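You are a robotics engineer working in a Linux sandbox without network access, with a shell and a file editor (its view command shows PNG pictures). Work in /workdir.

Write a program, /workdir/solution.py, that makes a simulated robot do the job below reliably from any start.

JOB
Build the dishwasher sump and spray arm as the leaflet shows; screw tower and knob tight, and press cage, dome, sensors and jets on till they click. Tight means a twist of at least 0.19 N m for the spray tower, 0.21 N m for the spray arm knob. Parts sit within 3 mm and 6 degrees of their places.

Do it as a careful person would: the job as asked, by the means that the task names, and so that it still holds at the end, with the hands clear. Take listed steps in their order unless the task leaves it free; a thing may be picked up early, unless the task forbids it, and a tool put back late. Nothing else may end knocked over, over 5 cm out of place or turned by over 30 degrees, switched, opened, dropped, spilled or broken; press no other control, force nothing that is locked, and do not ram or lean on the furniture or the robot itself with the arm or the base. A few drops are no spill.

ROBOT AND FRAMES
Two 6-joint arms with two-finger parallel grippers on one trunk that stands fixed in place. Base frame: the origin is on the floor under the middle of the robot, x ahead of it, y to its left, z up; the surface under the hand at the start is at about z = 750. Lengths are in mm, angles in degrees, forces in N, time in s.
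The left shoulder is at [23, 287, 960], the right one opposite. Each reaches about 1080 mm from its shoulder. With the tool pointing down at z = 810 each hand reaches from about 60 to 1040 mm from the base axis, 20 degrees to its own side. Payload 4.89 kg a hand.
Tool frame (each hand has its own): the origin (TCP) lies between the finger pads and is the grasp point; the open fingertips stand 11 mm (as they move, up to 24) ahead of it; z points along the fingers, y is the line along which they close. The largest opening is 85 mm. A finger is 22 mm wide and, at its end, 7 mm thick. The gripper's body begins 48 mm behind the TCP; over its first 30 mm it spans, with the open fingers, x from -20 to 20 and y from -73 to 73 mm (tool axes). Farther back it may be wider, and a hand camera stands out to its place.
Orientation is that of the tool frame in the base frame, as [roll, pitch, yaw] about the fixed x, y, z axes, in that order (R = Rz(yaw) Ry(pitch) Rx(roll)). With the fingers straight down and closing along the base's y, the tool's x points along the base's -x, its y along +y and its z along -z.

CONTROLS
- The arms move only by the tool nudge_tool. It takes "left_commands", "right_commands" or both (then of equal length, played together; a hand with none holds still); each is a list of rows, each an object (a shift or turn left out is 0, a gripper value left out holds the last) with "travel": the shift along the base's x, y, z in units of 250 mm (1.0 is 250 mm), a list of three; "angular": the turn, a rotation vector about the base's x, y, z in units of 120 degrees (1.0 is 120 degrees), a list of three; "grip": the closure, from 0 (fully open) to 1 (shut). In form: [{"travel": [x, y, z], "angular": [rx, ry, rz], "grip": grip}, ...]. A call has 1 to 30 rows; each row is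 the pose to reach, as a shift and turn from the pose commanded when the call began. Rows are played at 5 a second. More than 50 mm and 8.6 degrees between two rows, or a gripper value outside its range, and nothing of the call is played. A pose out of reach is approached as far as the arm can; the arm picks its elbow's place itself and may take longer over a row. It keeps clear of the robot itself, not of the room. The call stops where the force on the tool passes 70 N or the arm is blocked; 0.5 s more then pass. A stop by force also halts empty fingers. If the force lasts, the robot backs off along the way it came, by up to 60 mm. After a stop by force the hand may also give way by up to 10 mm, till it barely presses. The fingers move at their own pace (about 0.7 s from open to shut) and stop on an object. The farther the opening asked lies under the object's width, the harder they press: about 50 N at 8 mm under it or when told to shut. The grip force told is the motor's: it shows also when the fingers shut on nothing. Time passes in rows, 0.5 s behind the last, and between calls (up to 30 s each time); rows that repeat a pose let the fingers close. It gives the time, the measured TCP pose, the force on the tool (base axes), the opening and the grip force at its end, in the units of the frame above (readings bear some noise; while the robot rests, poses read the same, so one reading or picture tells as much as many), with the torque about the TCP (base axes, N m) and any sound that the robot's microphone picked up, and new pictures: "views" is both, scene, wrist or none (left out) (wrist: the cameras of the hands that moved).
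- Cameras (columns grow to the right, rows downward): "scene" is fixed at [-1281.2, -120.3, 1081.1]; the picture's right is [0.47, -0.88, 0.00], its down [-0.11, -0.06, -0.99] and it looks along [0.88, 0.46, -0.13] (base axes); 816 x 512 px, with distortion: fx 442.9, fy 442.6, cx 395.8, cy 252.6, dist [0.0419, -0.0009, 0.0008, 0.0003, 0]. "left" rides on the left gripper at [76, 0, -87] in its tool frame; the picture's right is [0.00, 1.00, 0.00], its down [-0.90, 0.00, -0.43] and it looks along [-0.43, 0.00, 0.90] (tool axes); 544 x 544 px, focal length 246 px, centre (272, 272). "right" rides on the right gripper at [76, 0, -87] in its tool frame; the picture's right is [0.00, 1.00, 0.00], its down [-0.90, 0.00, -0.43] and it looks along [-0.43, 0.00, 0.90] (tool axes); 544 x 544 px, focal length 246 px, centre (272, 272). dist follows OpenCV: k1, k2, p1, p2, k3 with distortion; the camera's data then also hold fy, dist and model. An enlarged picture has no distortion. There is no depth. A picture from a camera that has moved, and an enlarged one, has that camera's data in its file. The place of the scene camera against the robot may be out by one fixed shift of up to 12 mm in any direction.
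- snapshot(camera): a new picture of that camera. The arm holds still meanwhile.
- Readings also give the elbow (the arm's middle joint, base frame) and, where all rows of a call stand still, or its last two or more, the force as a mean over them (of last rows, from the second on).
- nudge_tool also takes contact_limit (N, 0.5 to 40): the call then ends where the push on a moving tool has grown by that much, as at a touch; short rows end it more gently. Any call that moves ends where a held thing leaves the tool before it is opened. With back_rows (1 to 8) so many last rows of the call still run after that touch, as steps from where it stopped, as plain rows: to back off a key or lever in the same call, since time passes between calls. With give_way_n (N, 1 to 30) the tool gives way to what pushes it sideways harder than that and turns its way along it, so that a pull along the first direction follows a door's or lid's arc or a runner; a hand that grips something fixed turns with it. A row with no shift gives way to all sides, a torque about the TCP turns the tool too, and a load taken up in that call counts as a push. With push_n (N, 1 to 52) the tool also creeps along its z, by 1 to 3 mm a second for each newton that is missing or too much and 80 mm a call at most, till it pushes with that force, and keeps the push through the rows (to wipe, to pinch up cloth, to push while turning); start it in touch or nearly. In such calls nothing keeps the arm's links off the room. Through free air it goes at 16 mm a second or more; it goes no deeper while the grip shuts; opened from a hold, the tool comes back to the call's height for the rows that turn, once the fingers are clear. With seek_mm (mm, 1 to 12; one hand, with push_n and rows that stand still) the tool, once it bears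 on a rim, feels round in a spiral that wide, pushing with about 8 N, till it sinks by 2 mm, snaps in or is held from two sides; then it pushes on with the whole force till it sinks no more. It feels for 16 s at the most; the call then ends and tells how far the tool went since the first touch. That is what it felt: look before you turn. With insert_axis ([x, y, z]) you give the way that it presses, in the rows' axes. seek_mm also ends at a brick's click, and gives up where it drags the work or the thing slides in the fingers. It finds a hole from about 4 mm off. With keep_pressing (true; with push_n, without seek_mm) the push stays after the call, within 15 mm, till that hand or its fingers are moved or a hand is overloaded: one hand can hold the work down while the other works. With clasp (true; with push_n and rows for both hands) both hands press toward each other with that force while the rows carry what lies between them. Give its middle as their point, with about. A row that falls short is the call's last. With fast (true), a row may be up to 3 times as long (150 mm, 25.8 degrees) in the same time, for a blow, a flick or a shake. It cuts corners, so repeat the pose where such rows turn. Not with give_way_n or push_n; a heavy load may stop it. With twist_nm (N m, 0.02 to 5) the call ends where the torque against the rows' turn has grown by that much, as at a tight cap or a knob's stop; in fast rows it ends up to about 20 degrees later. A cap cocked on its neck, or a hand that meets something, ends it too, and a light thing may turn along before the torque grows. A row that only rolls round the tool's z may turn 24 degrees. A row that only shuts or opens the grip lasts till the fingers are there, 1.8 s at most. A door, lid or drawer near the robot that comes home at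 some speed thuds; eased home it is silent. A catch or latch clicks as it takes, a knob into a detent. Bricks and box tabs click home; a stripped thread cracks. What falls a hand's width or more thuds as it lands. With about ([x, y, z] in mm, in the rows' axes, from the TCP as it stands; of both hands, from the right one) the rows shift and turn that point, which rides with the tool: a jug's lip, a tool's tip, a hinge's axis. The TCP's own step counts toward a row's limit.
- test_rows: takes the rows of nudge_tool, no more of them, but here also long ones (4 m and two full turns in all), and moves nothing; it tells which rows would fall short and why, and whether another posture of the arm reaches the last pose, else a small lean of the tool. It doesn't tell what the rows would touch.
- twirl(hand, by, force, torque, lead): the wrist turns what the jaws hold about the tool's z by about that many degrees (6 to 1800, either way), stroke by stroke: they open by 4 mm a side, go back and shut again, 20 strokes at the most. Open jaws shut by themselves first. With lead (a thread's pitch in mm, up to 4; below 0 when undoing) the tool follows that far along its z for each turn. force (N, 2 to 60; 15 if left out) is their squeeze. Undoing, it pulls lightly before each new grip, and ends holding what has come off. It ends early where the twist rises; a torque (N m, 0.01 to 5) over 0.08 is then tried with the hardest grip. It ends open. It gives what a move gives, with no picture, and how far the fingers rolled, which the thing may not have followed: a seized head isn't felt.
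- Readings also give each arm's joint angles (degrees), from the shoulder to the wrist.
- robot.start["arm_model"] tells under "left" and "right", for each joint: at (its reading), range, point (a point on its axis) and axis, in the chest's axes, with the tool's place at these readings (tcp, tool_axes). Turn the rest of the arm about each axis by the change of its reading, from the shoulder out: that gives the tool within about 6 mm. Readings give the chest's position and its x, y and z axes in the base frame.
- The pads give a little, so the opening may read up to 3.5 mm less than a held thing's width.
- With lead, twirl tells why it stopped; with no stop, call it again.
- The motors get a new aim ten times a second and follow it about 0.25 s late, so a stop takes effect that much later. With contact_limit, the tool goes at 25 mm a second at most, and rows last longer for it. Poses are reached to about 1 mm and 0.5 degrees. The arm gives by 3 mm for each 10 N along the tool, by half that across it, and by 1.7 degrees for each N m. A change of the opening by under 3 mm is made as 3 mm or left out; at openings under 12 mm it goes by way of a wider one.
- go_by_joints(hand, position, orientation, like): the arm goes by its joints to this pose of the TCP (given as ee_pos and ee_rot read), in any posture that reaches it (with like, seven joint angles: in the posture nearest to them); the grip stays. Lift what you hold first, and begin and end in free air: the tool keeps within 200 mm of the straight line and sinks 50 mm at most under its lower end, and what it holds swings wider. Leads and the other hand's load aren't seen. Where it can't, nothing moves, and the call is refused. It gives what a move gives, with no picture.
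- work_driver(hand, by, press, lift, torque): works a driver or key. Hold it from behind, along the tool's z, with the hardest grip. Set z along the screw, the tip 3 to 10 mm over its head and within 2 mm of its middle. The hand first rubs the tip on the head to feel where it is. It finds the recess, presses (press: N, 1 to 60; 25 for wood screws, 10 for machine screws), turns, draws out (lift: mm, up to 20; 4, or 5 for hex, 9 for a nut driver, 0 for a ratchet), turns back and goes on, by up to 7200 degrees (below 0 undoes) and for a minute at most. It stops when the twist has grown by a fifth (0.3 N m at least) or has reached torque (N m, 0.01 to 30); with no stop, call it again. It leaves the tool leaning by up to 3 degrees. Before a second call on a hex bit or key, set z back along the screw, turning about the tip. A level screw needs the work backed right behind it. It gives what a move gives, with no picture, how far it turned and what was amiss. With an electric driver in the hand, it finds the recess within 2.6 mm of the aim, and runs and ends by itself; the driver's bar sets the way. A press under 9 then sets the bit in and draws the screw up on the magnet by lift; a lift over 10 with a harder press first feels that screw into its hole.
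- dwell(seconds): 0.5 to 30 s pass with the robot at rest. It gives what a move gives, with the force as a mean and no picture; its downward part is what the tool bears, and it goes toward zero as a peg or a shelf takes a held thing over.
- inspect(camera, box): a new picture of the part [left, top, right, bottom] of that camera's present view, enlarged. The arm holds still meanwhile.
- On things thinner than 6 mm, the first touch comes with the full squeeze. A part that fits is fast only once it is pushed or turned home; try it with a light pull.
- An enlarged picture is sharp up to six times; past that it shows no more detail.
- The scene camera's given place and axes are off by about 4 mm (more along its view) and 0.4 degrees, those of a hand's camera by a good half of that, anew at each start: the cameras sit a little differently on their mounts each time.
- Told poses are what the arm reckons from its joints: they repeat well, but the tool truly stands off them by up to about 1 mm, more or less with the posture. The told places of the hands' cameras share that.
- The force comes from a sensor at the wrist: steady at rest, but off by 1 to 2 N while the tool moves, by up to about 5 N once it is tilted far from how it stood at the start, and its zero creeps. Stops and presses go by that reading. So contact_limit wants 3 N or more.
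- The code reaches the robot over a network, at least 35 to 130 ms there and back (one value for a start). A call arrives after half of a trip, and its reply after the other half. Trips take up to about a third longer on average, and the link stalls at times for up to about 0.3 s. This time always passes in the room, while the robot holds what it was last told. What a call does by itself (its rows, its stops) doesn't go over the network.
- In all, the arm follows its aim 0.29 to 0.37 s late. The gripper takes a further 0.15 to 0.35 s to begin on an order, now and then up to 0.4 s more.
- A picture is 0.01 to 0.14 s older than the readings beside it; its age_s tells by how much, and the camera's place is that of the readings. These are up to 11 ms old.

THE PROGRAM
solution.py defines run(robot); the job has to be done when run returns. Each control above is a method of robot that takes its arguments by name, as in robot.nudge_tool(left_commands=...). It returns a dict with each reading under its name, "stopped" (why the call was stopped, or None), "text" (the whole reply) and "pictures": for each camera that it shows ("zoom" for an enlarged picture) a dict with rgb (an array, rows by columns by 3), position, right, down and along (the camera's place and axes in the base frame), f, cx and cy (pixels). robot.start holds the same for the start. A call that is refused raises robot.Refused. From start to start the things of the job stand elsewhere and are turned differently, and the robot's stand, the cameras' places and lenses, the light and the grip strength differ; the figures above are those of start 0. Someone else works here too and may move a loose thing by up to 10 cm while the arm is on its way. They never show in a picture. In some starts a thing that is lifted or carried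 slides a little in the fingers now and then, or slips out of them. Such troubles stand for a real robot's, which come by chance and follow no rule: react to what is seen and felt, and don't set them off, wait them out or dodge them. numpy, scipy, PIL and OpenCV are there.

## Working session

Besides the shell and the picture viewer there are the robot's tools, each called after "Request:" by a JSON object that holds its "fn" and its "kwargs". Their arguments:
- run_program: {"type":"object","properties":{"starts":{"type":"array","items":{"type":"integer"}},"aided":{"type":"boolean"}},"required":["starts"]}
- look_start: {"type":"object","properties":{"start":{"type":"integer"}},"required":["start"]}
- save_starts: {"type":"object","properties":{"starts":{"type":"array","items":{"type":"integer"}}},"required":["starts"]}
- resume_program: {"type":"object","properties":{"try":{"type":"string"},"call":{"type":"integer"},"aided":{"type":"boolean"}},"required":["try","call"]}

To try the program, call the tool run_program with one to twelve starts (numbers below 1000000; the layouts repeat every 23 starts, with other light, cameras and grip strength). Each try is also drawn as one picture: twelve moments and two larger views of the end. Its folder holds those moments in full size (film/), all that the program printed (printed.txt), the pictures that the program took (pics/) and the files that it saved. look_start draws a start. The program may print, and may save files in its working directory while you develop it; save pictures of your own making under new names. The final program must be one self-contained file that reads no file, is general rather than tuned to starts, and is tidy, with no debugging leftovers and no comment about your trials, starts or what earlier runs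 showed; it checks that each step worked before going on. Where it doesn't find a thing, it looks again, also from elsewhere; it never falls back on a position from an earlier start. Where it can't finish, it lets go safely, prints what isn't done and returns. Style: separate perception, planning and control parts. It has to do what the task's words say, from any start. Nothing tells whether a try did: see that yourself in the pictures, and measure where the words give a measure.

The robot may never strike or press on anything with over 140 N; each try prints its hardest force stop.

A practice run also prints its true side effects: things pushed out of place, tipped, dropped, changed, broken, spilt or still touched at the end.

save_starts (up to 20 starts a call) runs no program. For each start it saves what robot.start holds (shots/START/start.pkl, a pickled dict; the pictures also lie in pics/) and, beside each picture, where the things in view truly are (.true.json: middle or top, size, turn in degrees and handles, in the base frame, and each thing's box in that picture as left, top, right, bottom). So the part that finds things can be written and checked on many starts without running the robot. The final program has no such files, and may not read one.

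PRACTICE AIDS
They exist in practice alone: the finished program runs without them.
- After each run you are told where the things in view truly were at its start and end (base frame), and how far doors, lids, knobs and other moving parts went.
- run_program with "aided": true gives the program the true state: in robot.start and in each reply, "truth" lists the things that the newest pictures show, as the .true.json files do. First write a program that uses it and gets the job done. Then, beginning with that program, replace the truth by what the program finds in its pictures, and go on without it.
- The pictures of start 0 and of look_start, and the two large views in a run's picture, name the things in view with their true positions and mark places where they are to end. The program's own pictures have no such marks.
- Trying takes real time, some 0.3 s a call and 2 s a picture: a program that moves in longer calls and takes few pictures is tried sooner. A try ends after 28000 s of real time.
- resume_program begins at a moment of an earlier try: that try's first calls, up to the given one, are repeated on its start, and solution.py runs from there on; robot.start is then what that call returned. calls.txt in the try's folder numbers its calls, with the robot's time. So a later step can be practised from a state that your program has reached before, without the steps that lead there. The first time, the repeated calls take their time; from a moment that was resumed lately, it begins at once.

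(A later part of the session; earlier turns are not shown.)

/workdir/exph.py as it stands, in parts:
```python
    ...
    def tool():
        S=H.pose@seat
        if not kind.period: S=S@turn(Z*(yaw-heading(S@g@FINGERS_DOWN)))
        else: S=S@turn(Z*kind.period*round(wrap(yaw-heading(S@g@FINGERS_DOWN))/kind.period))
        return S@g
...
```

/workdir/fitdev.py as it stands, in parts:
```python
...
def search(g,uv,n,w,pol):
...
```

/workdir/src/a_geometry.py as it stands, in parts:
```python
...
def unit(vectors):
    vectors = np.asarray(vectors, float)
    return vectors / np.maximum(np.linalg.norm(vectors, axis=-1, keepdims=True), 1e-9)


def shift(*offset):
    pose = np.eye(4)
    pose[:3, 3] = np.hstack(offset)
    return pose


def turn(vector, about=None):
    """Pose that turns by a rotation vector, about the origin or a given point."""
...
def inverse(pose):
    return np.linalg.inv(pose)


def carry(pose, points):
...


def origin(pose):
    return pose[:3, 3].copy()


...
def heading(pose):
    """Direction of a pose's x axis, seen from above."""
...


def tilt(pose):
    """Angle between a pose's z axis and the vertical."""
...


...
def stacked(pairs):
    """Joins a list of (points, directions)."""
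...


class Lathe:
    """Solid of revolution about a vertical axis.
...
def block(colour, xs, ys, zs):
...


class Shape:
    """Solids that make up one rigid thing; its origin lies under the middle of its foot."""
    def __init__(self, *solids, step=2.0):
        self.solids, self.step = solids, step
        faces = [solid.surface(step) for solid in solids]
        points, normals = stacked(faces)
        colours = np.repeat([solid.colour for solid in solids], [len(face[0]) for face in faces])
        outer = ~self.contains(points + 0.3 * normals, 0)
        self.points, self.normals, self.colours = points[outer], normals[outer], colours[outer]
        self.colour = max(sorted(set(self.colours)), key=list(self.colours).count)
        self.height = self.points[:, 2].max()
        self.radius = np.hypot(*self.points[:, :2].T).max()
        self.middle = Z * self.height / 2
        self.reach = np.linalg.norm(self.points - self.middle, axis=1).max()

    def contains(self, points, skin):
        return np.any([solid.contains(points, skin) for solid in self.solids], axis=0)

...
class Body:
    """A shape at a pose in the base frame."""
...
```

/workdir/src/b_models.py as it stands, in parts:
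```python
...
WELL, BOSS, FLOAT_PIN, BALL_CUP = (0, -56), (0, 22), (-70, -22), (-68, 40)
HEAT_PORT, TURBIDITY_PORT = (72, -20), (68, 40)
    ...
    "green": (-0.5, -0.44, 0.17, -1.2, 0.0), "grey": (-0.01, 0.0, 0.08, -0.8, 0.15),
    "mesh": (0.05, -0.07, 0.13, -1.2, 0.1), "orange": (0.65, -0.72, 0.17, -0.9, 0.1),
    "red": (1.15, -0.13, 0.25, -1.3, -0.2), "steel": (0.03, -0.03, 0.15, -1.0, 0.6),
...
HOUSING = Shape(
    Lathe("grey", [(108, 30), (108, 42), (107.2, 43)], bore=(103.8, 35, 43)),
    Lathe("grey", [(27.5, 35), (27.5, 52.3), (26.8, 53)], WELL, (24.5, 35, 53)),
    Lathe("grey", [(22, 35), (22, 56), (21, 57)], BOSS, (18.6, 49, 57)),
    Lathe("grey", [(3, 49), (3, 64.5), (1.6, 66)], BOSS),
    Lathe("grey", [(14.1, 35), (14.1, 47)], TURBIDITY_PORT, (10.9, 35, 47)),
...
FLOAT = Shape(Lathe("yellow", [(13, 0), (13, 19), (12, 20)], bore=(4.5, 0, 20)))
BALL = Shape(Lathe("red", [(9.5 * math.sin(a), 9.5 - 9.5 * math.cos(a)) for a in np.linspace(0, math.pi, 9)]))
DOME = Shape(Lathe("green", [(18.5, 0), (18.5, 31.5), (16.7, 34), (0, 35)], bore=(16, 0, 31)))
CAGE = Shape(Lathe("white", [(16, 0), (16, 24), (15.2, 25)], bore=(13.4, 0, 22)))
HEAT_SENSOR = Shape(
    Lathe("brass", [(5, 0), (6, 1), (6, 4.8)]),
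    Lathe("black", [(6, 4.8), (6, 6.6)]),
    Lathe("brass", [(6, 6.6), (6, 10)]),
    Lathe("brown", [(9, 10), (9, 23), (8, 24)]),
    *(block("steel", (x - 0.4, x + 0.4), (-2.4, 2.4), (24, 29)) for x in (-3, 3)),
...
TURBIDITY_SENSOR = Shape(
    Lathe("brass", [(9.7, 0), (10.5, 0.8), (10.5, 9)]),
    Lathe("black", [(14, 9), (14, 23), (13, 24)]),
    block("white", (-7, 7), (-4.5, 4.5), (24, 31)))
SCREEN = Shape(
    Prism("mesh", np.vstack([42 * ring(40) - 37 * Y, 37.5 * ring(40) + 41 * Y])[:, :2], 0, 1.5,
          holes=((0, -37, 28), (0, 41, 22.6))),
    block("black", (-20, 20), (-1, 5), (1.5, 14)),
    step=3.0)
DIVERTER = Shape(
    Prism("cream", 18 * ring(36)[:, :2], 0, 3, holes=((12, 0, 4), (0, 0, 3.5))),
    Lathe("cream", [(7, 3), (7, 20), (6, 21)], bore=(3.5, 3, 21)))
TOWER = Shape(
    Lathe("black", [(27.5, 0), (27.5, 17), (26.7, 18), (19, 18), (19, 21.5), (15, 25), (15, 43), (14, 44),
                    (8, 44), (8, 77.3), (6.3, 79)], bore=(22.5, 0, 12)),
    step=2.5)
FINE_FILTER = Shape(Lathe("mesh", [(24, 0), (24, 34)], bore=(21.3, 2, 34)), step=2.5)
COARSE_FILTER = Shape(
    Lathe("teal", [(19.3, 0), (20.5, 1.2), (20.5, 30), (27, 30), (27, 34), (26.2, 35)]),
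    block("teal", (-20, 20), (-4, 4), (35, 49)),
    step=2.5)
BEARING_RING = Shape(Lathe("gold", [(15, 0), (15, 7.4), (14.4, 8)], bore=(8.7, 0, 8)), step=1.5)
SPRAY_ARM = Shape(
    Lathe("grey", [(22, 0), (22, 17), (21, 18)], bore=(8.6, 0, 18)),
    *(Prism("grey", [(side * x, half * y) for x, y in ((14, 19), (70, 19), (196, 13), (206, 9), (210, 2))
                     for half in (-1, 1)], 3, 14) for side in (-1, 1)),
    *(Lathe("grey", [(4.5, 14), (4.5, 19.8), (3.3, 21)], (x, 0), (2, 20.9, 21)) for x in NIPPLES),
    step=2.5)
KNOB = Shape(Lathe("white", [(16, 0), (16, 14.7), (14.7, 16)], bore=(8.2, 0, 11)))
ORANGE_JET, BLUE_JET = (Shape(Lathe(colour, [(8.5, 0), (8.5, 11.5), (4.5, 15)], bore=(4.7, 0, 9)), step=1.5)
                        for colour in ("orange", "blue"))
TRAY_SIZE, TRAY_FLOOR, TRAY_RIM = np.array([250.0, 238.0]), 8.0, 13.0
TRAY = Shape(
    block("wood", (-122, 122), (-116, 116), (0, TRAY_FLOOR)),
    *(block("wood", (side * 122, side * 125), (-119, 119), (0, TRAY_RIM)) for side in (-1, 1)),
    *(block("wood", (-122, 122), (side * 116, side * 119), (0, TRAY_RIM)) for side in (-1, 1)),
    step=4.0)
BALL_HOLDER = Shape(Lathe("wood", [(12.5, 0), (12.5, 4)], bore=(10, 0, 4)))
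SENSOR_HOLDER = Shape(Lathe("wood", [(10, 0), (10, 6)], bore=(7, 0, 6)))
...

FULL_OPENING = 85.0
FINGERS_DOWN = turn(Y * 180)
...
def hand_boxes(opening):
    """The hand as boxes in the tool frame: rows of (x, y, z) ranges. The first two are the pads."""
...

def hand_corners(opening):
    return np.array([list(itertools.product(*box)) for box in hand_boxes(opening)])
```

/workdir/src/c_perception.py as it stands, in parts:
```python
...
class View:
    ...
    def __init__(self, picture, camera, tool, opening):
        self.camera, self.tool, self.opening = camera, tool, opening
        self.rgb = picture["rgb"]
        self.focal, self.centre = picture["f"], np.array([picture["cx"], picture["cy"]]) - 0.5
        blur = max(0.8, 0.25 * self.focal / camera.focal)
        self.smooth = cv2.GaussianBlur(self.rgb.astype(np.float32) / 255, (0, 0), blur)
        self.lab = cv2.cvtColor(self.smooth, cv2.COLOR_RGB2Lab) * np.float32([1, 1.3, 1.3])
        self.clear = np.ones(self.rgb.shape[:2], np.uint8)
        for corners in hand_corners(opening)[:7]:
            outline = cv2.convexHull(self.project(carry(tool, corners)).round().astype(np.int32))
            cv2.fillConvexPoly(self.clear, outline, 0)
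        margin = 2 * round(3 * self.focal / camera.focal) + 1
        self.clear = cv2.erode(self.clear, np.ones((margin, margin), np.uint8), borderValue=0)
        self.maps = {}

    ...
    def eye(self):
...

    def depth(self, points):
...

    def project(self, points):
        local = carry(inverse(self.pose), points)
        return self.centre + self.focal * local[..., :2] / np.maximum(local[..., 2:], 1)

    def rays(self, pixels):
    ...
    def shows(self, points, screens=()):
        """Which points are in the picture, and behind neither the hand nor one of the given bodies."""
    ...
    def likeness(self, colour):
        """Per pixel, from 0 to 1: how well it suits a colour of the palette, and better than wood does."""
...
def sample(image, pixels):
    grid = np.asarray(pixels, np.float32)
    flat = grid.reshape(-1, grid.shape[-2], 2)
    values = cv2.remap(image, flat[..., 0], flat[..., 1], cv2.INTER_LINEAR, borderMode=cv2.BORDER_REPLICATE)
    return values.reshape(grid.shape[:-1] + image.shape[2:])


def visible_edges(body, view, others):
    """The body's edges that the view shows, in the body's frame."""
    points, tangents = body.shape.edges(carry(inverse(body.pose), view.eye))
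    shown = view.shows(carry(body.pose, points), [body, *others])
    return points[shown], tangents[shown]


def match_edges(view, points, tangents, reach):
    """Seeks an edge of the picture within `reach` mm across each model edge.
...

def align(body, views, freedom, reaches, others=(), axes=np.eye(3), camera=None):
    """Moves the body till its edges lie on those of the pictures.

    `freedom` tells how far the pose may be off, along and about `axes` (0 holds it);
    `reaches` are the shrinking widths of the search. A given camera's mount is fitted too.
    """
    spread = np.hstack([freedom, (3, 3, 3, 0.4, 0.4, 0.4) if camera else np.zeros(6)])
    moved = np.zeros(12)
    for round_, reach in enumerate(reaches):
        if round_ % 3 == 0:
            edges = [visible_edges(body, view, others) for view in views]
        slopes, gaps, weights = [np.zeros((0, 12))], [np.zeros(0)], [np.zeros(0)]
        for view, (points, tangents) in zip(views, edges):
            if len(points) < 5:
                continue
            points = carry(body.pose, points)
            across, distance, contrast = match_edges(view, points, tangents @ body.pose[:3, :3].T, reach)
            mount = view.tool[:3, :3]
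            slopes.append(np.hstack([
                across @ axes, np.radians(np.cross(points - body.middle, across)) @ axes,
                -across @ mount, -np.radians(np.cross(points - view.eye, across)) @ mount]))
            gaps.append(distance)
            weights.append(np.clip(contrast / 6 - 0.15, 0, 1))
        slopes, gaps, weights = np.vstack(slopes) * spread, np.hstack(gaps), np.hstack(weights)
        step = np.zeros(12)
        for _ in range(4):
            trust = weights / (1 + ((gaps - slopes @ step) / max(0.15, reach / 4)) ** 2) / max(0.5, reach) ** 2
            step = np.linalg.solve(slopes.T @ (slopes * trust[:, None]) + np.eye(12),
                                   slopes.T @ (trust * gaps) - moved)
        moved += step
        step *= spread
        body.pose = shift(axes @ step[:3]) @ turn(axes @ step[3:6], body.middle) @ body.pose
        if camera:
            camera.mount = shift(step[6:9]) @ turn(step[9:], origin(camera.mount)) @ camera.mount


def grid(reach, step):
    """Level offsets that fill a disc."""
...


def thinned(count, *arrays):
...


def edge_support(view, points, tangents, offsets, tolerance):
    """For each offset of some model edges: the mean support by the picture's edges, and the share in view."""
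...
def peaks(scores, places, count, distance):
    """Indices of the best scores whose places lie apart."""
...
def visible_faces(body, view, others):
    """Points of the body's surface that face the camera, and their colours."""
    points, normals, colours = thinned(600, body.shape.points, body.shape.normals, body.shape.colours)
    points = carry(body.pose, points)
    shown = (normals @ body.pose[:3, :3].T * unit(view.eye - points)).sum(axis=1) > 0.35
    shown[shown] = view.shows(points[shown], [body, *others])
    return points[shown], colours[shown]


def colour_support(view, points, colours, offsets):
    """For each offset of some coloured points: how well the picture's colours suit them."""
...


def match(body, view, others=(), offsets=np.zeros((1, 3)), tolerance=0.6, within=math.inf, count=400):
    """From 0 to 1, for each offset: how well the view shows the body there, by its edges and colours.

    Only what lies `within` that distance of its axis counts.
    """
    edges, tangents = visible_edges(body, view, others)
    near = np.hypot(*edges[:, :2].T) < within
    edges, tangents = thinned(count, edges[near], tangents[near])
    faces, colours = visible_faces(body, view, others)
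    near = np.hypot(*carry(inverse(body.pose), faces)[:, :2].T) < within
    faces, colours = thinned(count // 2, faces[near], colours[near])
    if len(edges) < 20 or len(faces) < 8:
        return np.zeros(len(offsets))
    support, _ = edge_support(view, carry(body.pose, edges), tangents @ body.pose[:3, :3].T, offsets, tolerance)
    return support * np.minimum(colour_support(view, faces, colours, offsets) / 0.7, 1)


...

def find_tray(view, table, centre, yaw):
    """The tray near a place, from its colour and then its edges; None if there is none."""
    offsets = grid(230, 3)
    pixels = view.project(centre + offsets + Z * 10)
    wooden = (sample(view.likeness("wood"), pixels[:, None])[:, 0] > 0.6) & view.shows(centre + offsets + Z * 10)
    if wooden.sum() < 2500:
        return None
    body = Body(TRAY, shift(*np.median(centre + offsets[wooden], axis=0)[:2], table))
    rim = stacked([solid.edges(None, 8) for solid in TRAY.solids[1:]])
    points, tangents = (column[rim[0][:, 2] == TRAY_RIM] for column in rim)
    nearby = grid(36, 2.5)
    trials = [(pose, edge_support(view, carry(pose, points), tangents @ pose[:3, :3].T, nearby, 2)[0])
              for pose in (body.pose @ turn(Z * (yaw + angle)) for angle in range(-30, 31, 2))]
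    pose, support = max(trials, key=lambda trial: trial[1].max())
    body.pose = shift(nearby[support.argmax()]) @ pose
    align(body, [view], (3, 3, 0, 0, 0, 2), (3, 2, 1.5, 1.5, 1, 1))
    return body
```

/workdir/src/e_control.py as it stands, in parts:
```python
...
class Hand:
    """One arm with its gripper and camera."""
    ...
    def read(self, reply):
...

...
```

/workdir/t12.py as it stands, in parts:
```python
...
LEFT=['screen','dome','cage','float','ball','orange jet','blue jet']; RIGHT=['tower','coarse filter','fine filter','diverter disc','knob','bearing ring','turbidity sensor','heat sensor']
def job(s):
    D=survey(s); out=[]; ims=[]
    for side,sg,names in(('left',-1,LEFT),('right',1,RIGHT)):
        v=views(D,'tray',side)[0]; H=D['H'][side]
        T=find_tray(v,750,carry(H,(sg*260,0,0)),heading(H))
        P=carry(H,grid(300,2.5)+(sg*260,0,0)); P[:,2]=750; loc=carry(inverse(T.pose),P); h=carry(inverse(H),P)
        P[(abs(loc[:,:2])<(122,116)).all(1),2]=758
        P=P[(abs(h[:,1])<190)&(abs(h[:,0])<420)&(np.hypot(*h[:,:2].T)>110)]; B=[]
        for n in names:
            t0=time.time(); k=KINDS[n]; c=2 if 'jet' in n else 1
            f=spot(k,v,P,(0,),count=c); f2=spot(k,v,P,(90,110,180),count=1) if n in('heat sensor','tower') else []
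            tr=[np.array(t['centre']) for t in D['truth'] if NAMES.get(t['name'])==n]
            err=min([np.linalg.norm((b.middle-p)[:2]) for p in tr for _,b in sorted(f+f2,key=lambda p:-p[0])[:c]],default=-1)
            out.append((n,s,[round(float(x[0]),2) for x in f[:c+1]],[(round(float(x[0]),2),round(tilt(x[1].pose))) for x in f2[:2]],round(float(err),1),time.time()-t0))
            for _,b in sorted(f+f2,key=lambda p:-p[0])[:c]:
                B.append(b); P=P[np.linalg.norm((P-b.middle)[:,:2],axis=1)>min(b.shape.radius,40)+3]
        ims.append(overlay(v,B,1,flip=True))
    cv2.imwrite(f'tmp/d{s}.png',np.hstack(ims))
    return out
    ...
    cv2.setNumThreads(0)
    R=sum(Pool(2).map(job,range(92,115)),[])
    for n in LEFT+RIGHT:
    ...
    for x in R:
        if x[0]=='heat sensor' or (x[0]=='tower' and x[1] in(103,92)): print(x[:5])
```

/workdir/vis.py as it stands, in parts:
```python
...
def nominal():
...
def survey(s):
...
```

```bash
cd /workdir; python3 - <<'E'
p='src/c_perception.py'; s=open(p).read()
a=s.index('def match(body'); b=s.index('def find_tray')
s=s[:a]+'''def supports(body, view, others, offsets, tolerance, within=math.inf, count=400):
    """For each offset of a body: the support by the view's edges and by its colours, from 0 to 1.

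    Only what lies `within` that distance of the body's axis counts.
    """
    edges, tangents = visible_edges(body, view, others)
    near = np.hypot(*edges[:, :2].T) < within
    edges, tangents = thinned(count, edges[near], tangents[near])
    faces, colours = visible_faces(body, view, others)
    near = np.hypot(*carry(inverse(body.pose), faces)[:, :2].T) < within
    faces, colours = thinned(count // 2, faces[near], colours[near])
    if len(edges) < 20 or len(faces) < 8:
        return np.zeros((2, len(offsets)))
    return (edge_support(view, carry(body.pose, edges), tangents @ body.pose[:3, :3].T, offsets, tolerance)[0],
            colour_support(view, faces, colours, offsets))


def match(body, view, others=(), tolerance=0.4):
    """How well a view shows a body at its pose, from 0 to 1."""
    return float(np.prod(supports(body, view, others, np.zeros((1, 3)), tolerance)))


def rest_poses(shape, tilts):
    """Poses of a shape on a level top, with its middle over the origin, for given tilts."""
    poses = []
    for angle in tilts:
        pose = turn(Y * angle) @ shift(-shape.middle)
        pose = shift(-Z * carry(pose, shape.points)[:, 2].min()) @ pose
        yaws = range(0, 360, 12) if shape.wide or angle % 180 else (0,)
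        poses += [turn(Z * yaw) @ pose for yaw in yaws]
    return poses


def orient(body, views, period, others=()):
    """Turns a body about its own axis to where it suits the views best."""
    step = min(8, 200 / body.shape.radius)
    tolerance = step * body.shape.radius / 130 if body.shape.wide else 0.4
    poses = [body.pose @ turn(Z * angle) for angle in np.arange(-period / 2, period / 2, step)]
    body.pose = max(poses, key=lambda pose: sum(
        match(Body(body.shape, pose), view, others, tolerance) for view in views))


def spot(kind, view, places, tilts, others=(), tries=3):
    """Seeks parts of a kind at some places of support. Gives pairs (score, body), the best first."""
    shape = kind.shape
    blur = 0.4 * min(shape.radius, 30) * view.focal / float(np.median(view.depth(places)))
    small = cv2.resize(view.likeness(shape.colour) * view.clear, None, fx=0.25, fy=0.25, interpolation=cv2.INTER_AREA)
    middles = places + Z * min(shape.height / 2, shape.radius)
    tint = sample(cv2.GaussianBlur(small, (0, 0), blur / 4), (view.project(middles)[None] - 1.5) / 4)[0]
    places = places[(tint > (0.4 if shape.wide else 0.12)) & view.shows(middles)]
    tiles = np.unique(places[:, :2] // 120, axis=0, return_inverse=True)[1].ravel()
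    trials = []
    for tile, pose in itertools.product(np.unique(tiles), rest_poses(shape, tilts)):
        inside = places[tiles == tile]
        centre = inside[np.linalg.norm(inside - inside.mean(axis=0), axis=1).argmin()]
        edges, colours = supports(Body(shape, shift(centre) @ pose), view, (), inside - centre,
                                  2 if shape.wide else 1, 60, 100)
        scores = colours * (edges + 0.5)
        trials += [(scores[index], shift(inside[index]) @ pose) for index in peaks(scores, inside, tries, 12)]
    if not trials:
        return []
    scores, poses = map(np.array, zip(*trials))
    marks = np.array([[0, 0, 0, 1], [0, 0, shape.height, 1], [30 * shape.wide, 0, 0, 1]]).T
    found = []
    for index in peaks(scores, (poses @ marks).reshape(len(poses), -1), tries, 10):
        body = Body(shape, poses[index])
        slant = 8 if 1 < tilt(body.pose) < 179 else 0
        if shape.wide:
            orient(body, [view], 24, others)
        align(body, [view], (3, 3, 0, slant, slant, 5), (4, 3, 2, 1.5) if shape.wide else (2, 1.5), others)
        if kind.period and not shape.wide:
            orient(body, [view], kind.period, others)
        align(body, [view], (3, 3, 0, slant, slant, 5), (1.5, 1, 1, 0.7), others)
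        found.append((match(body, view, others), body))
    return sorted(found, key=lambda pair: -pair[0])


'''+s[b:]
s=s.replace('''    grid = np.asarray(pixels, np.float32)
    flat = grid.reshape(-1, grid.shape[-2], 2)
    values = cv2.remap(image, flat[..., 0], flat[..., 1], cv2.INTER_LINEAR, borderMode=cv2.BORDER_REPLICATE)
    return values.reshape(grid.shape[:-1] + image.shape[2:])
''','''    """The image's values at any array of pixel positions."""
    count = pixels.size // 2
    flat = np.zeros((count // 1024 + 1, 1024, 2), np.float32)
    flat.reshape(-1, 2)[:count] = pixels.reshape(-1, 2)
    values = cv2.remap(image, flat, None, cv2.INTER_LINEAR, borderMode=cv2.BORDER_REPLICATE)
    return values.reshape(-1, *image.shape[2:])[:count].reshape(pixels.shape[:-1] + image.shape[2:])
''')
s=s.replace("(view.project(middles)[None] - 1.5) / 4)[0]","(view.project(middles) - 1.5) / 4)")
s=s.replace('''pixels[:, None])[:, 0] > 0.6''','''pixels) > 0.6''')
s=s.replace('''        local = carry(inverse(self.pose), points)
        return self.centre + self.focal * local[..., :2] / np.maximum(local[..., 2:], 1)
''','''        pose = self.pose
        local = (np.reshape(points, (-1, 3)) - pose[:3, 3]) @ pose[:3, :3]
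        pixels = self.centre + self.focal * local[:, :2] / np.maximum(local[:, 2:], 1)
        return pixels.reshape(*np.shape(points)[:-1], 2)
''')
open(p,'w').write(s)
p='src/a_geometry.py'; s=open(p).read()
s=s.replace('''        self.middle = Z * self.height / 2
''','''        self.wide = self.radius > 45
        self.middle = Z * self.height / 2
''')
open(p,'w').write(s)
p='t12.py'; s=open(p).read()
s=s.replace("f=spot(k,v,P,(0,),count=c); f2=spot(k,v,P,(90,110,180),count=1)","f=uniq(spot(k,v,P if not k.shape.wide else P[::3],(0,),tries=4)); f2=spot(k,v,P,(90,110,180),tries=6)")
s=s.replace("def job(s):","def uniq(f):\n    o=[]\n    for x in f:\n        if all(np.linalg.norm(x[1].middle-y[1].middle)>10 for y in o): o.append(x)\n    return o\ndef job(s):")
s=s.replace("range(92,115)","range(104,115)").replace("in(103,92)","in(104,)").replace("(np.hypot(*h[:,:2].T)>110)","(np.hypot(*h[:,:2].T)>110)&(abs(h[:,0])<405)&(h[:,1]>-170)")
open(p,'w').write(s)
E
export OMP_NUM_THREADS=1 OPENBLAS_NUM_THREADS=1; time python3 t12.py
```

```text
screen            t6.5 true [0.71 0.72 0.74] false [0.2  0.25 0.26] err 0.6 []
dome              t0.1 true [0.82 0.83 0.84] false [0.26 0.27 0.27] err 0.8 []
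cage              t0.2 true [0.9  0.9  0.91] false [0.32 0.41 0.42] err 0.6 []
float             t0.0 true [0.87 0.88 0.91] false [0.1  0.13 0.17] err 0.4 []
ball              t0.0 true [0.67 0.68 0.7 ] false [0.   0.02 0.09] err 0.5 []
orange jet        t0.0 true [0.63 0.64 0.68] false [0.01 0.04 0.09] err -1.0 []
blue jet          t0.1 true [0.68 0.7  0.78] false [0.04 0.06 0.07] err 0.5 []
tower             t7.3 true [0.49 0.52 0.56] false [0.17 0.19 0.19] err 0.9 [(109, [0.49, 0.17], 1.8)]
coarse filter     t0.4 true [0.73 0.74 0.74] false [0.23 0.25 0.26] err 0.8 []
fine filter       t0.2 true [0.55 0.56 0.58] false [0.27 0.31 0.31] err 1.0 []
diverter disc     t1.1 true [0.66 0.66 0.72] false [0.2  0.25 0.3 ] err 0.7 []
knob              t0.2 true [0.81 0.83 0.83] false [0.38 0.39 0.39] err 0.9 []
bearing ring      t0.1 true [0.83 0.87 0.91] false [0.05 0.09 0.1 ] err 0.7 []
turbidity sensor  t0.3 true [0.66 0.66 0.69] false [0.22 0.3  0.31] err 0.7 []
heat sensor       t1.8 true [0.13 0.16 0.2 ] false [0.06 0.08 0.12] err 2.0 []
('tower', 104, [0.59, 0.14], [(0.28, 180), (0.19, 92)], 0.7)
('heat sensor', 104, [0.16, 0.07], [(0.24, 103), (0.19, 93)], 2.0)
('heat sensor', 105, [0.23, 0.08], [(0.31, 91), (0.25, 108)], 1.5)
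('heat sensor', 106, [0.21, 0.05], [(0.31, 114), (0.22, 92)], 1.0)
('heat sensor', 107, [0.2, 0.07], [(0.31, 100), (0.24, 89)], 1.7)
('heat sensor', 108, [0.19, 0.04], [(0.32, 92), (0.27, 95)], 2.5)
('heat sensor', 109, [0.17, 0.06], [(0.28, 117), (0.23, 93)], 2.2)
('heat sensor', 110, [0.24, 0.01], [(0.32, 91), (0.25, 118)], 3.0)
('heat sensor', 111, [0.2, 0.12], [(0.29, 91), (0.27, 113)], 2.8)
('heat sensor', 112, [0.13, 0.06], [(0.51, 124), (0.26, 101)], -1.0)
('heat sensor', 113, [0.18, 0.05], [(0.26, 102), (0.22, 87)], 2.2)
('heat sensor', 114, [0.48, 0.04], [(0.21, 180), (0.16, 89)], 0.6)
real	1m59.443s
user	3m36.152s
sys	0m0.495s
```

```bash
cd /workdir
python3 - <<'E'
import pickle,sys; sys.path.insert(0,'src')
from e_control import *
np.set_printoptions(precision=1,suppress=True,linewidth=200)
S=pickle.load(open('shots/2/start.pkl','rb'))
class R: start=S
for side in('left','right'):
    h=Hand(R,side); k=h.linkage; print(side,'tool',origin(k.tool),'offset',k.offset); print(np.hstack([k.points,k.axes,k.range,k.at[:,None]]))
E
grep -h "gripped\|^[a-z]" runs/011_start2/printed.txt runs/014_start2/printed.txt | sed 's/\[.*\] w/ w/' | cut -c1-70 | paste -sd' ' | cut -c1-1800; grep -h "heard\|touch\|stopp" runs/01[246]_start2/printed.txt | sed 's/.*sq//' | sort | uniq -c | sort -rn | cut -c1-260 | head -12
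```

```text
left tool [ 647.   288.9 1035. ] offset -134.02592555376503
[[  60.1  419.8  960.     0.     0.    -1.  -170.   170.    -0.3]
 [  60.9  281.8  960.    -0.     1.     0.   -95.   112.    14.4]
 [ 166.   413.4 1371.6   -0.     1.     0.     2.   164.    89.5]
 [ 546.4  415.4 1277.     0.    -1.     0.   -66.   273.   104. ]
 [ 547.1  288.4 1277.     1.     0.    -0.  -170.   170.    90. ]
 [ 647.   288.9 1177.     0.    -0.     1.  -175.   175.    -0.3]]
right tool [ 535.6 -165.5 1019.6] offset 134.17594389521082
[[  59.9 -420.2  960.     0.     0.     1.  -170.   170.    13.8]
 [  27.  -286.2  960.    -0.2    1.     0.   -95.   112.     6.7]
 [ 106.3 -401.6 1382.1   -0.2    1.     0.     2.   164.   101.2]
 [ 468.6 -312.8 1261.6    0.2   -1.     0.   -66.   273.   107.9]
 [ 438.4 -189.5 1261.6   -1.    -0.2   -0.  -170.   170.    90. ]
 [ 535.6 -165.6 1161.6    0.     0.    -1.  -175.   175.    13.8]]
right housing [599.59  56.86 750.45] -137.51181564976184 [ 76.48   0.3 left housing [600.03  56.82 749.93] -137.6288993885819 [ 75.29  -4.02  float    gripped  w 18.0 sq 0.0 ["left joints allow a turn about the tool's  ball    gripped  w 18.7 sq 40.8 ["left joints allow a turn about the tool's dome    gripped  w 36.7 sq 39.7 ["left joints allow a turn about the tool's cage    gripped  w 32.3 sq 40.3 ["left joints allow a turn about the tool's heat sensor    gripped  w 18.0 sq 28.0 ["right joints allow a turn about the tool' turbidity sensor    gripped  w 27.9 sq 36.2 ["right joints allow a turn about the tool' screen    gripped  w 40.0 sq 39.8 ["left joints allow a turn about the tool's diverter disc    gripped  w 14.1 sq 26.2 ["right joints allow a turn about the tool' tower    gripped  w 29.9 sq 39.7 ["right joints allow a turn about the tool' heat turb dome cage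 fine filter    gripped  w 48.0 sq 40.2 [] coarse filter    gripped  w 7.9 sq 40.4 [] bearing ring    gripped  w 29.7 sq 39.8 [] spray arm    gripped  w 44.0 sq 39.9 [] knob    gripped  w 31.7 sq 39.8 []
      1 ['stopped', 'text', 't', 'left_ee_pos', 'left_ee_rot', 'left_wrist_force', 'left_torque', 'left_grip_width', 'left_finger_force', 'left_joint angles', 'left_elbow', 'right_ee_pos', 'right_ee_rot', 'right_wrist_force', 'right_torque', 'right_grip_width'
      1  41.2 ["stopped in row 11 (right hand): the force on the tool changed by as much as was asked; the commanded pose now lies on the row's line, as far along as "]
      1  40.3 ["stopped in row 6 (right hand): the force on the tool changed by as much as was asked; the commanded pose now lies on the row's line, as far along as t"]
      1  40.1 ["stopped in row 12 (right hand): the force on the tool changed by as much as was asked; the commanded pose now lies on the row's line, as far along as "]
      1  39.7 ["stopped in row 4 (right hand): the force on the tool changed by as much as was asked; the commanded pose now lies on the row's line, as far along as t"]
      1  39.7 ["stopped in row 15 (right hand): the force on the tool changed by as much as was asked; the commanded pose now lies on the row's line, as far along as "]
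      1  36.1 ['head pan, tilt: [2.9, 53.2]', 'stopped in row 5 (right hand): the torque grew by the amount asked; the commanded pose is now the measured one']
      1  33.2 ["stopped in row 4 (left hand): the force on the tool changed by as much as was asked; the commanded pose now lies on the row's line, as far along as th"]
      1  33.1 ["stopped in row 4 (right hand): the force on the tool changed by as much as was asked; the commanded pose now lies on the row's line, as far along as t"]
      1  31.4 ['heard: snap']
      1  31.1 ['heard: snap']
      1  31.0 ['heard: snap']
```

View /workdir/runs/019_start112/film/09_72s.png

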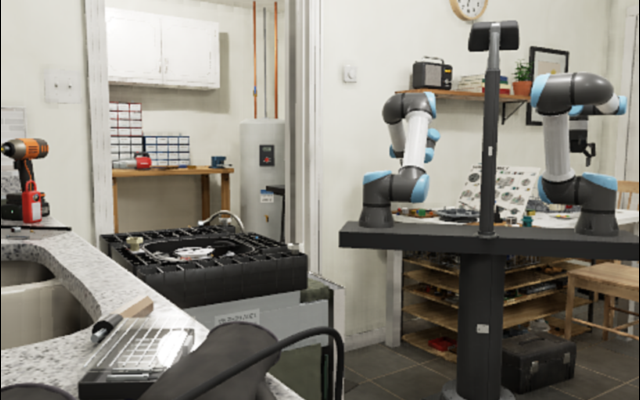

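```bash
cd /workdir
python3 - <<'E'
p='src/b_models.py'; s=open(p).read()
s=s.replace('''    Lathe("brass", [(9.7, 0), (10.5, 0.8), (10.5, 9)]),
    Lathe("black", [(14, 9), (14, 23), (13, 24)]),''','''    Lathe("brass", [(9.5, 0), (10.5, 1), (10.5, 10)]),
    Lathe("black", [(14, 10), (14, 23), (13, 24)]),''')
a=s.index('BALL_HOLDER ='); b=s.index('FULL_OPENING')
s=s[:a]+'''HOLDERS = {"left": (Shape(Lathe("wood", [(12.5, 0), (12.5, 4)], bore=(10, 0, 4))), (-92, -78)),
           "right": (Shape(Lathe("wood", [(10, 0), (10, 6)], bore=(7, 0, 6))), (0, -82))}
LEAFLET = Shape(block("white", (-260, 260), (0, 4), (0, 300)), step=8.0)

# The bench, in the housing's frame: x to the right, y toward the leaflet.
TABLE_HEIGHT = 750
SIDES = {"left": -1, "right": 1}
TRAY_OFFSET, BENCH_WIDTH, BENCH_FRONT, BENCH_BACK = 260, 430, -190, 210
LEAFLET_LEAN, WALL_GAP = 30, 29


@dataclass(frozen=True)
class Hold:
    """Where the pads may bear on a part: its width there, and from which height to which."""
    width: float
    low: float
    high: float
    closing: float = None       # the direction to close along, unless the part is round there
    at: tuple = (0, 0)


@dataclass(frozen=True, eq=False)
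class Kind:
    """A kind of part: how it is held and how it is fitted."""
    name: str
    shape: Shape
    holds: tuple
    place: tuple                # of its foot when it is home
    entry: float                # how high over that place it first meets its guide
    rest: float = 0             # how high over that place it rests till it is pressed or screwed
    fit: str = "loose"          # or "push", "click", "screw" or "jet"
    period: float = 0           # the turn after which it looks the same; 0 if it is round
    press: tuple = None         # height of the face to press on, the fingers' opening and direction of closing
    pitch: float = 0
    top: float = None           # length from end to end, if that is not the shape's height


KINDS = {kind.name: kind for kind in (
    Kind("float", FLOAT, (Hold(26, 1, 19),), (*FLOAT_PIN, 46), 22),
    Kind("ball", BALL, (Hold(19, 7.5, 11.5),), (*BALL_CUP, 43), 6),
    Kind("dome", DOME, (Hold(37, 2, 31),), (*FLOAT_PIN, 39.2), 29, 2.5, "click", press=(35, 0, None)),
    Kind("cage", CAGE, (Hold(32, 2, 24),), (*BALL_CUP, 41.8), 21, 2.5, "click", press=(25, 0, None)),
    Kind("heat sensor", HEAT_SENSOR, (Hold(18, 10.5, 23),), (*HEAT_PORT, 37.3), 10, 1.5, "click",
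         period=180, press=(24, 7, 90), top=24),
    Kind("turbidity sensor", TURBIDITY_SENSOR, (Hold(28, 10.5, 23),), (*TURBIDITY_PORT, 37.3), 10, 2.5, "click",
         period=180, press=(31, 0, None)),
    Kind("screen", SCREEN, (Hold(40, 2, 14, 0, (0, 2)),), (0, -19, 35.5), 22, period=360),
    Kind("diverter disc", DIVERTER, (Hold(14, 4, 20),), (*BOSS, 49.3), 17, period=360),
    Kind("tower", TOWER, (Hold(30, 25.5, 43),), (*BOSS, 49), 22, 7, "screw", pitch=2.4),
    Kind("fine filter", FINE_FILTER, (Hold(48, 2, 34),), (*WELL, 36), 17, 9, "push", press=(34, 38, None)),
    Kind("coarse filter", COARSE_FILTER, (Hold(8, 36, 49, 90), Hold(41, 2, 28)), (*WELL, 40), 30, period=180),
    Kind("bearing ring", BEARING_RING, (Hold(30, 0, 7.4),), (*BOSS, 93), 35),
    Kind("spray arm", SPRAY_ARM, (Hold(44, 0, 17, 90),), (*BOSS, 101), 27, period=180),
    Kind("knob", KNOB, (Hold(32, 5, 14.7),), (*BOSS, 119), 9, 8, "screw", pitch=2),
    Kind("orange jet", ORANGE_JET, (Hold(17, 0, 11.5),), (175, 0, 14), 7, 1, "jet"),
    Kind("blue jet", BLUE_JET, (Hold(17, 0, 11.5),), (95, 0, 14), 7, 1, "jet"))}

'''+s[b:]
s=s.replace('''def hand_corners(opening):
    return np.array([list(itertools.product(*box)) for box in hand_boxes(opening)])''','''def corners_of(boxes):
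    return np.array([list(itertools.product(*box)) for box in boxes])''')
s=s.replace('"mesh": (0.05, -0.07, 0.13, -1.2, 0.1)','"mesh": (0.05, -0.07, 0.13, -1.2, -0.05)')
open(p,'w').write(s)

p='src/a_geometry.py'; s=open(p).read()
s=s.replace('''        self.reach = np.linalg.norm(self.points - self.middle, axis=1).max()
''','''        self.reach = np.linalg.norm(self.points - self.middle, axis=1).max()
        foot = np.hypot(*self.points[self.points[:, 2] < 0.3, :2].T).max(initial=0)
        self.tipping = math.degrees(math.atan2(min(foot, 40), self.points[:, 2].mean()))
''')
open(p,'w').write(s)

p='src/c_perception.py'; s=open(p).read()
s=s.replace("hand_corners(opening)[:7]","corners_of(hand_boxes(opening)[:7])")
s=s.replace('''def align(body, views, freedom, reaches, others=(), axes=np.eye(3), camera=None):
    """Moves the body till its edges lie on those of the pictures.

    `freedom` tells how far the pose may be off, along and about `axes` (0 holds it);
    `reaches` are the shrinking widths of the search. A given camera's mount is fitted too.
    """''','''def align(body, views, freedom, reaches, others=(), axes=np.eye(3), riders=(), camera=None):
    """Moves the body, with those that ride on it, till their edges lie on those of the pictures.

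    `freedom` tells how far the pose may be off, along and about `axes` (0 holds it);
    `reaches` are the shrinking widths of the search. A given camera's mount is fitted too.
    """
    group = [body, *riders]''')
s=s.replace('''            edges = [visible_edges(body, view, others) for view in views]
''','''            edges = [(view, member, *visible_edges(member, view, [*group, *others]))
                     for view in views for member in group]
''')
s=s.replace('''        for view, (points, tangents) in zip(views, edges):
            if len(points) < 5:
                continue
            points = carry(body.pose, points)
            across, distance, contrast = match_edges(view, points, tangents @ body.pose[:3, :3].T, reach)''','''        for view, member, points, tangents in edges:
            if len(points) < 5:
                continue
            points = carry(member.pose, points)
            across, distance, contrast = match_edges(view, points, tangents @ member.pose[:3, :3].T, reach)''')
s=s.replace('''        body.pose = shift(axes @ step[:3]) @ turn(axes @ step[3:6], body.middle) @ body.pose
''','''        motion = shift(axes @ step[:3]) @ turn(axes @ step[3:6], body.middle)
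        for member in group:
            member.pose = motion @ member.pose
''')
s=s.replace('''    shown = view.shows(carry(body.pose, points), [body, *others])
''','''    shown = view.shows(carry(body.pose, points), {body, *others})
''')
s=s.replace("view.shows(points[shown], [body, *others])","view.shows(points[shown], {body, *others})")
a=s.index('def find_tray')
s=s[:a]+'''def find_tray(view, centre, yaw):
    """The tray near a place on the table, from its colour and then its edges; None if there is none."""
    places = centre + grid(230, 3) + Z * TRAY_FLOOR
    wooden = (sample(view.likeness("wood"), view.project(places)) > 0.6) & view.shows(places)
    if wooden.sum() < 2500:
        return None
    body = Body(TRAY, shift(*np.median(places[wooden], axis=0)[:2], centre[2]))
    rim = stacked([solid.edges(None, 8) for solid in TRAY.solids[1:]])
    points, tangents = (column[rim[0][:, 2] == TRAY_RIM] for column in rim)
    nearby = grid(36, 2.5)
    trials = [(pose, edge_support(view, carry(pose, points), tangents @ pose[:3, :3].T, nearby, 2)[0])
              for pose in (body.pose @ turn(Z * (yaw + angle)) for angle in range(-30, 31, 2))]
    pose, support = max(trials, key=lambda trial: trial[1].max())
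    body.pose = shift(nearby[support.argmax()]) @ pose
    align(body, [view], (3, 3, 0, 0, 0, 2), (3, 2, 1.5, 1.5, 1, 1))
    return body if match(body, view, tolerance=1) > 0.4 else None


def find_table_edge(view, frame):
    """The table's left edge as a pose whose y runs along it: the line where the bright top ends."""
    along = np.arange(BENCH_FRONT + 40, BENCH_BACK, 3)[:, None] * Y
    offsets = np.arange(-BENCH_WIDTH - 60, -BENCH_WIDTH + 90, 0.5)[:, None, None] * X
    trials = []
    for angle in np.arange(-12, 12.1, 0.5):
        pose = frame @ turn(Z * angle)
        inner, outer = (view.project(carry(pose, along + offsets + side * X)) for side in (1.5, -1.5))
        drop = np.clip(sample(view.lab[..., 0], inner) - sample(view.lab[..., 0], outer), -8, 8)
        plain = sample(view.likeness("white") * view.clear, inner) * (1 - sample(view.likeness("wood"), outer))
        scores = (drop * plain).mean(axis=1)
        trials.append((scores.max(), pose @ shift(offsets[scores.argmax(), 0])))
    score, pose = max(trials, key=lambda trial: trial[0])
    return pose if score > 2 else None


def calibrate(housing, views):
    """Fits the housing's pose and the camera's mount and white balance to views from several sides."""
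    camera = views[0].camera
    align(housing, views, (10, 10, 0, 0, 0, 5), (8, 6, 5, 4, 3, 3), camera=camera)
    align(housing, views, (3, 3, 3, 0, 0, 2), (3, 2, 2, 1.5, 1, 1, 0.7, 0.5, 0.5), camera=camera)
    camera.grey = np.median([np.median(sample(view.smooth, view.project(visible_faces(housing, view, ())[0])), axis=0)
                             for view in views], axis=0)
    return min(match(housing, view) for view in views)


def pin_down(kind, body, views, others):
    """Fits a part in any attitude to two views. Its distance from the first is sought with the second."""
    offsets = np.arange(-45, 45, 1.0)[:, None] * unit(body.middle - views[0].eye)
    edges, colours = supports(body, views[1], (), offsets, 1)
    body.pose = shift(offsets[(colours * (edges + 0.5)).argmax()]) @ body.pose
    align(body, views, (3, 3, 3, 8, 8, 8), (3, 3, 2, 2, 1.5, 1), others)
    if kind.period and not kind.shape.wide:
        orient(body, views, kind.period, others)
    align(body, views, (2, 2, 2, 4, 4, 4), (1, 1, 0.7, 0.5), others)
    return min(match(body, view, others) for view in views)


def fit_in_hand(kind, view, guess):
    """The pose of a held part in the tool frame, which may have slid between the pads, and its score."""
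    axes, pivot = view.tool[:3, :3], carry(view.tool, Z * 15)
    offsets = grid(12, 1.5)[:, (0, 2, 1)] @ axes.T
    trials = []
    for angle in range(-24, 25, 6):
        pose = turn(axes[:, 1] * angle, pivot) @ view.tool @ guess
        edges, colours = supports(Body(kind.shape, pose), view, (), offsets, 0.8, 80, 150)
        scores = colours * (edges + 0.5) - 0.004 * np.linalg.norm(offsets, axis=1) - 0.002 * abs(angle)
        trials.append((scores.max(), shift(offsets[scores.argmax()]) @ pose))
    fits = []
    for pose, bonus in ((view.tool @ guess, 0.05), (max(trials, key=lambda trial: trial[0])[1], 0)):
        body = Body(kind.shape, pose)
        align(body, [view], (2, 0.5, 2, 0.5, 4, 2 * bool(kind.period)), (2, 1.5, 1, 1, 0.7, 0.5, 0.4), axes=axes)
        fits.append((match(body, view) + bonus, inverse(view.tool) @ body.pose))
    return max(fits, key=lambda fit: fit[0])


def seen_apart(shape, view, first, second):
    """How far a shape at two poses seems to be apart, across the line of sight."""
    points = thinned(100, shape.points[np.hypot(*shape.points[:, :2].T) < 80])[0]
    pixels = view.project(carry(first, points)) - view.project(carry(second, points))
    return float(np.linalg.norm(pixels, axis=1).mean() * view.depth(carry(first, shape.middle)) / view.focal)
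'''
open(p,'w').write(s)
E
cat > t15.py <<'E'
from vis import *
import pickle
def job(s):
    D=survey(s); o=[]
    t=[t for t in D['truth'] if t['name']=='sump housing'][0]; rng=np.random.default_rng(s)
    for side in('right','left'):
        V=views(D,'cal',side); c=nominal(); m=V[0].camera.mount
        for v in V: v.camera=c
        H=Body(HOUSING,shift(*(t['centre'][:2]+rng.normal(0,3,2)),750)@turn(Z*(t['yaw']+rng.normal(0,1))))
        sc=calibrate(H,V); o.append(f"{sc:.2f} {(origin(H.pose)-(*t['centre'][:2],750)).round(1)} dm {np.linalg.norm(origin(c.mount)-origin(m)):.1f}")
    E=find_table_edge(views(D,'tray','left')[0],D['H']['left'])
    return f'{s} {o} '+('none' if E is None else f'wall {(E[0,3]+E[1,3])*.7071+WALL_GAP:.1f} {heading(E):.1f}')
if __name__=='__main__':
    from multiprocessing import Pool
    cv2.setNumThreads(0); print('\n'.join(Pool(2).map(job,range(92,115))))
E
export OMP_NUM_THREADS=1 OPENBLAS_NUM_THREADS=1; time python3 t15.py
```

```text
92 ['0.71 [-0.4  0.7  0.5] dm 0.0', '0.73 [-0.2 -0.2 -0. ] dm 0.1'] wall 897.2 -134.8
93 ['0.70 [ 0.5 -0.5 -0.7] dm 0.0', '0.73 [-0.5 -0.  -0.4] dm 0.0'] wall 897.2 -135.6
94 ['0.71 [-0.4 -0.6  1.1] dm 0.0', '0.70 [-0.3 -0.2 -0.2] dm 0.0'] wall 896.2 -135.3
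95 ['0.73 [-1.   1.   0.1] dm 0.0', '0.72 [-0.3  0.9  0.7] dm 0.0'] wall 846.7 -135.1
96 ['0.70 [ 0.3 -0.1  0.9] dm 0.1', '0.70 [-0.5 -1.1  0.8] dm 0.0'] wall 946.1 -134.9
97 ['0.70 [-0.1 -0.4  0.8] dm 0.1', '0.70 [-0.3 -0.5  0.6] dm 0.0'] wall 945.9 -135.3
98 ['0.71 [0.1 0.8 0.4] dm 7.7', '0.73 [-0.1 -0.2  0.9] dm 0.0'] wall 996.4 -135.4
99 ['0.72 [-0.1 -0.5 -0.7] dm 0.1', '0.73 [ 0.5 -0.3  1.3] dm 0.0'] wall 947.7 -134.5
100 ['0.71 [ 0.  -0.3  0.3] dm 0.0', '0.70 [-0.4  0.2  0.5] dm 0.0'] wall 896.0 -134.8
101 ['0.71 [ 0.1 -0.1  0.8] dm 0.0', '0.72 [-0.2  0.1  0.3] dm 0.0'] wall 847.7 -134.9
102 ['0.73 [-0.4  0.5  0.3] dm 0.0', '0.72 [0.2 0.6 0.6] dm 0.0'] wall 896.6 -135.5
103 ['0.69 [-0.2  0.   0. ] dm 0.0', '0.71 [-0.2 -0.5  0.3] dm 0.1'] wall 946.7 -135.2
104 ['0.71 [ 0.1 -0.4  0.1] dm 0.0', '0.74 [-0.1 -0.1  0.7] dm 0.0'] wall 846.6 -135.2
105 ['0.71 [-1.3 -0.   0.2] dm 0.0', '0.71 [-0.6 -0.2  0.8] dm 0.0'] wall 946.0 -135.0
106 ['0.72 [ 0.6 -0.   0.8] dm 0.0', '0.72 [ 0.2 -0.8 -0.3] dm 0.1'] wall 947.5 -135.8
107 ['0.72 [ 0.3 -0.1 -0.2] dm 0.0', '0.72 [ 0.3 -0.  -0.3] dm 0.1'] wall 996.5 -135.1
108 ['0.58 [2.1 0.6 0.8] dm 5.0', '0.69 [-0.4  0.2  0.4] dm 0.0'] wall 896.3 -135.0
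109 ['0.70 [-0.7 -0.4  1.2] dm 0.0', '0.69 [-0.6 -0.4  0.9] dm 0.0'] wall 896.5 -135.4
110 ['0.71 [-0.2 -0.4  0.6] dm 0.0', '0.71 [-0.1 -0.1  0.4] dm 0.0'] wall 897.3 -135.1
111 ['0.74 [ 0.  -0.2 -0.7] dm 0.0', '0.70 [-0.2 -0.2 -0.1] dm 0.0'] wall 896.3 -135.2
112 ['0.71 [-0.4 -0.4  0.2] dm 0.0', '0.71 [0.1 0.2 0.6] dm 0.0'] wall 896.8 -135.0
113 ['0.71 [ 1.  -1.  -0.2] dm 0.0', '0.72 [ 0.4 -0.3  0.2] dm 0.0'] wall 846.7 -135.0
114 ['0.71 [ 0.5 -0.3  1. ] dm 0.0', '0.72 [ 0.  -0.5  0. ] dm 0.0'] wall 846.8 -134.8
real	0m16.021s
user	0m29.156s
sys	0m0.749s
```

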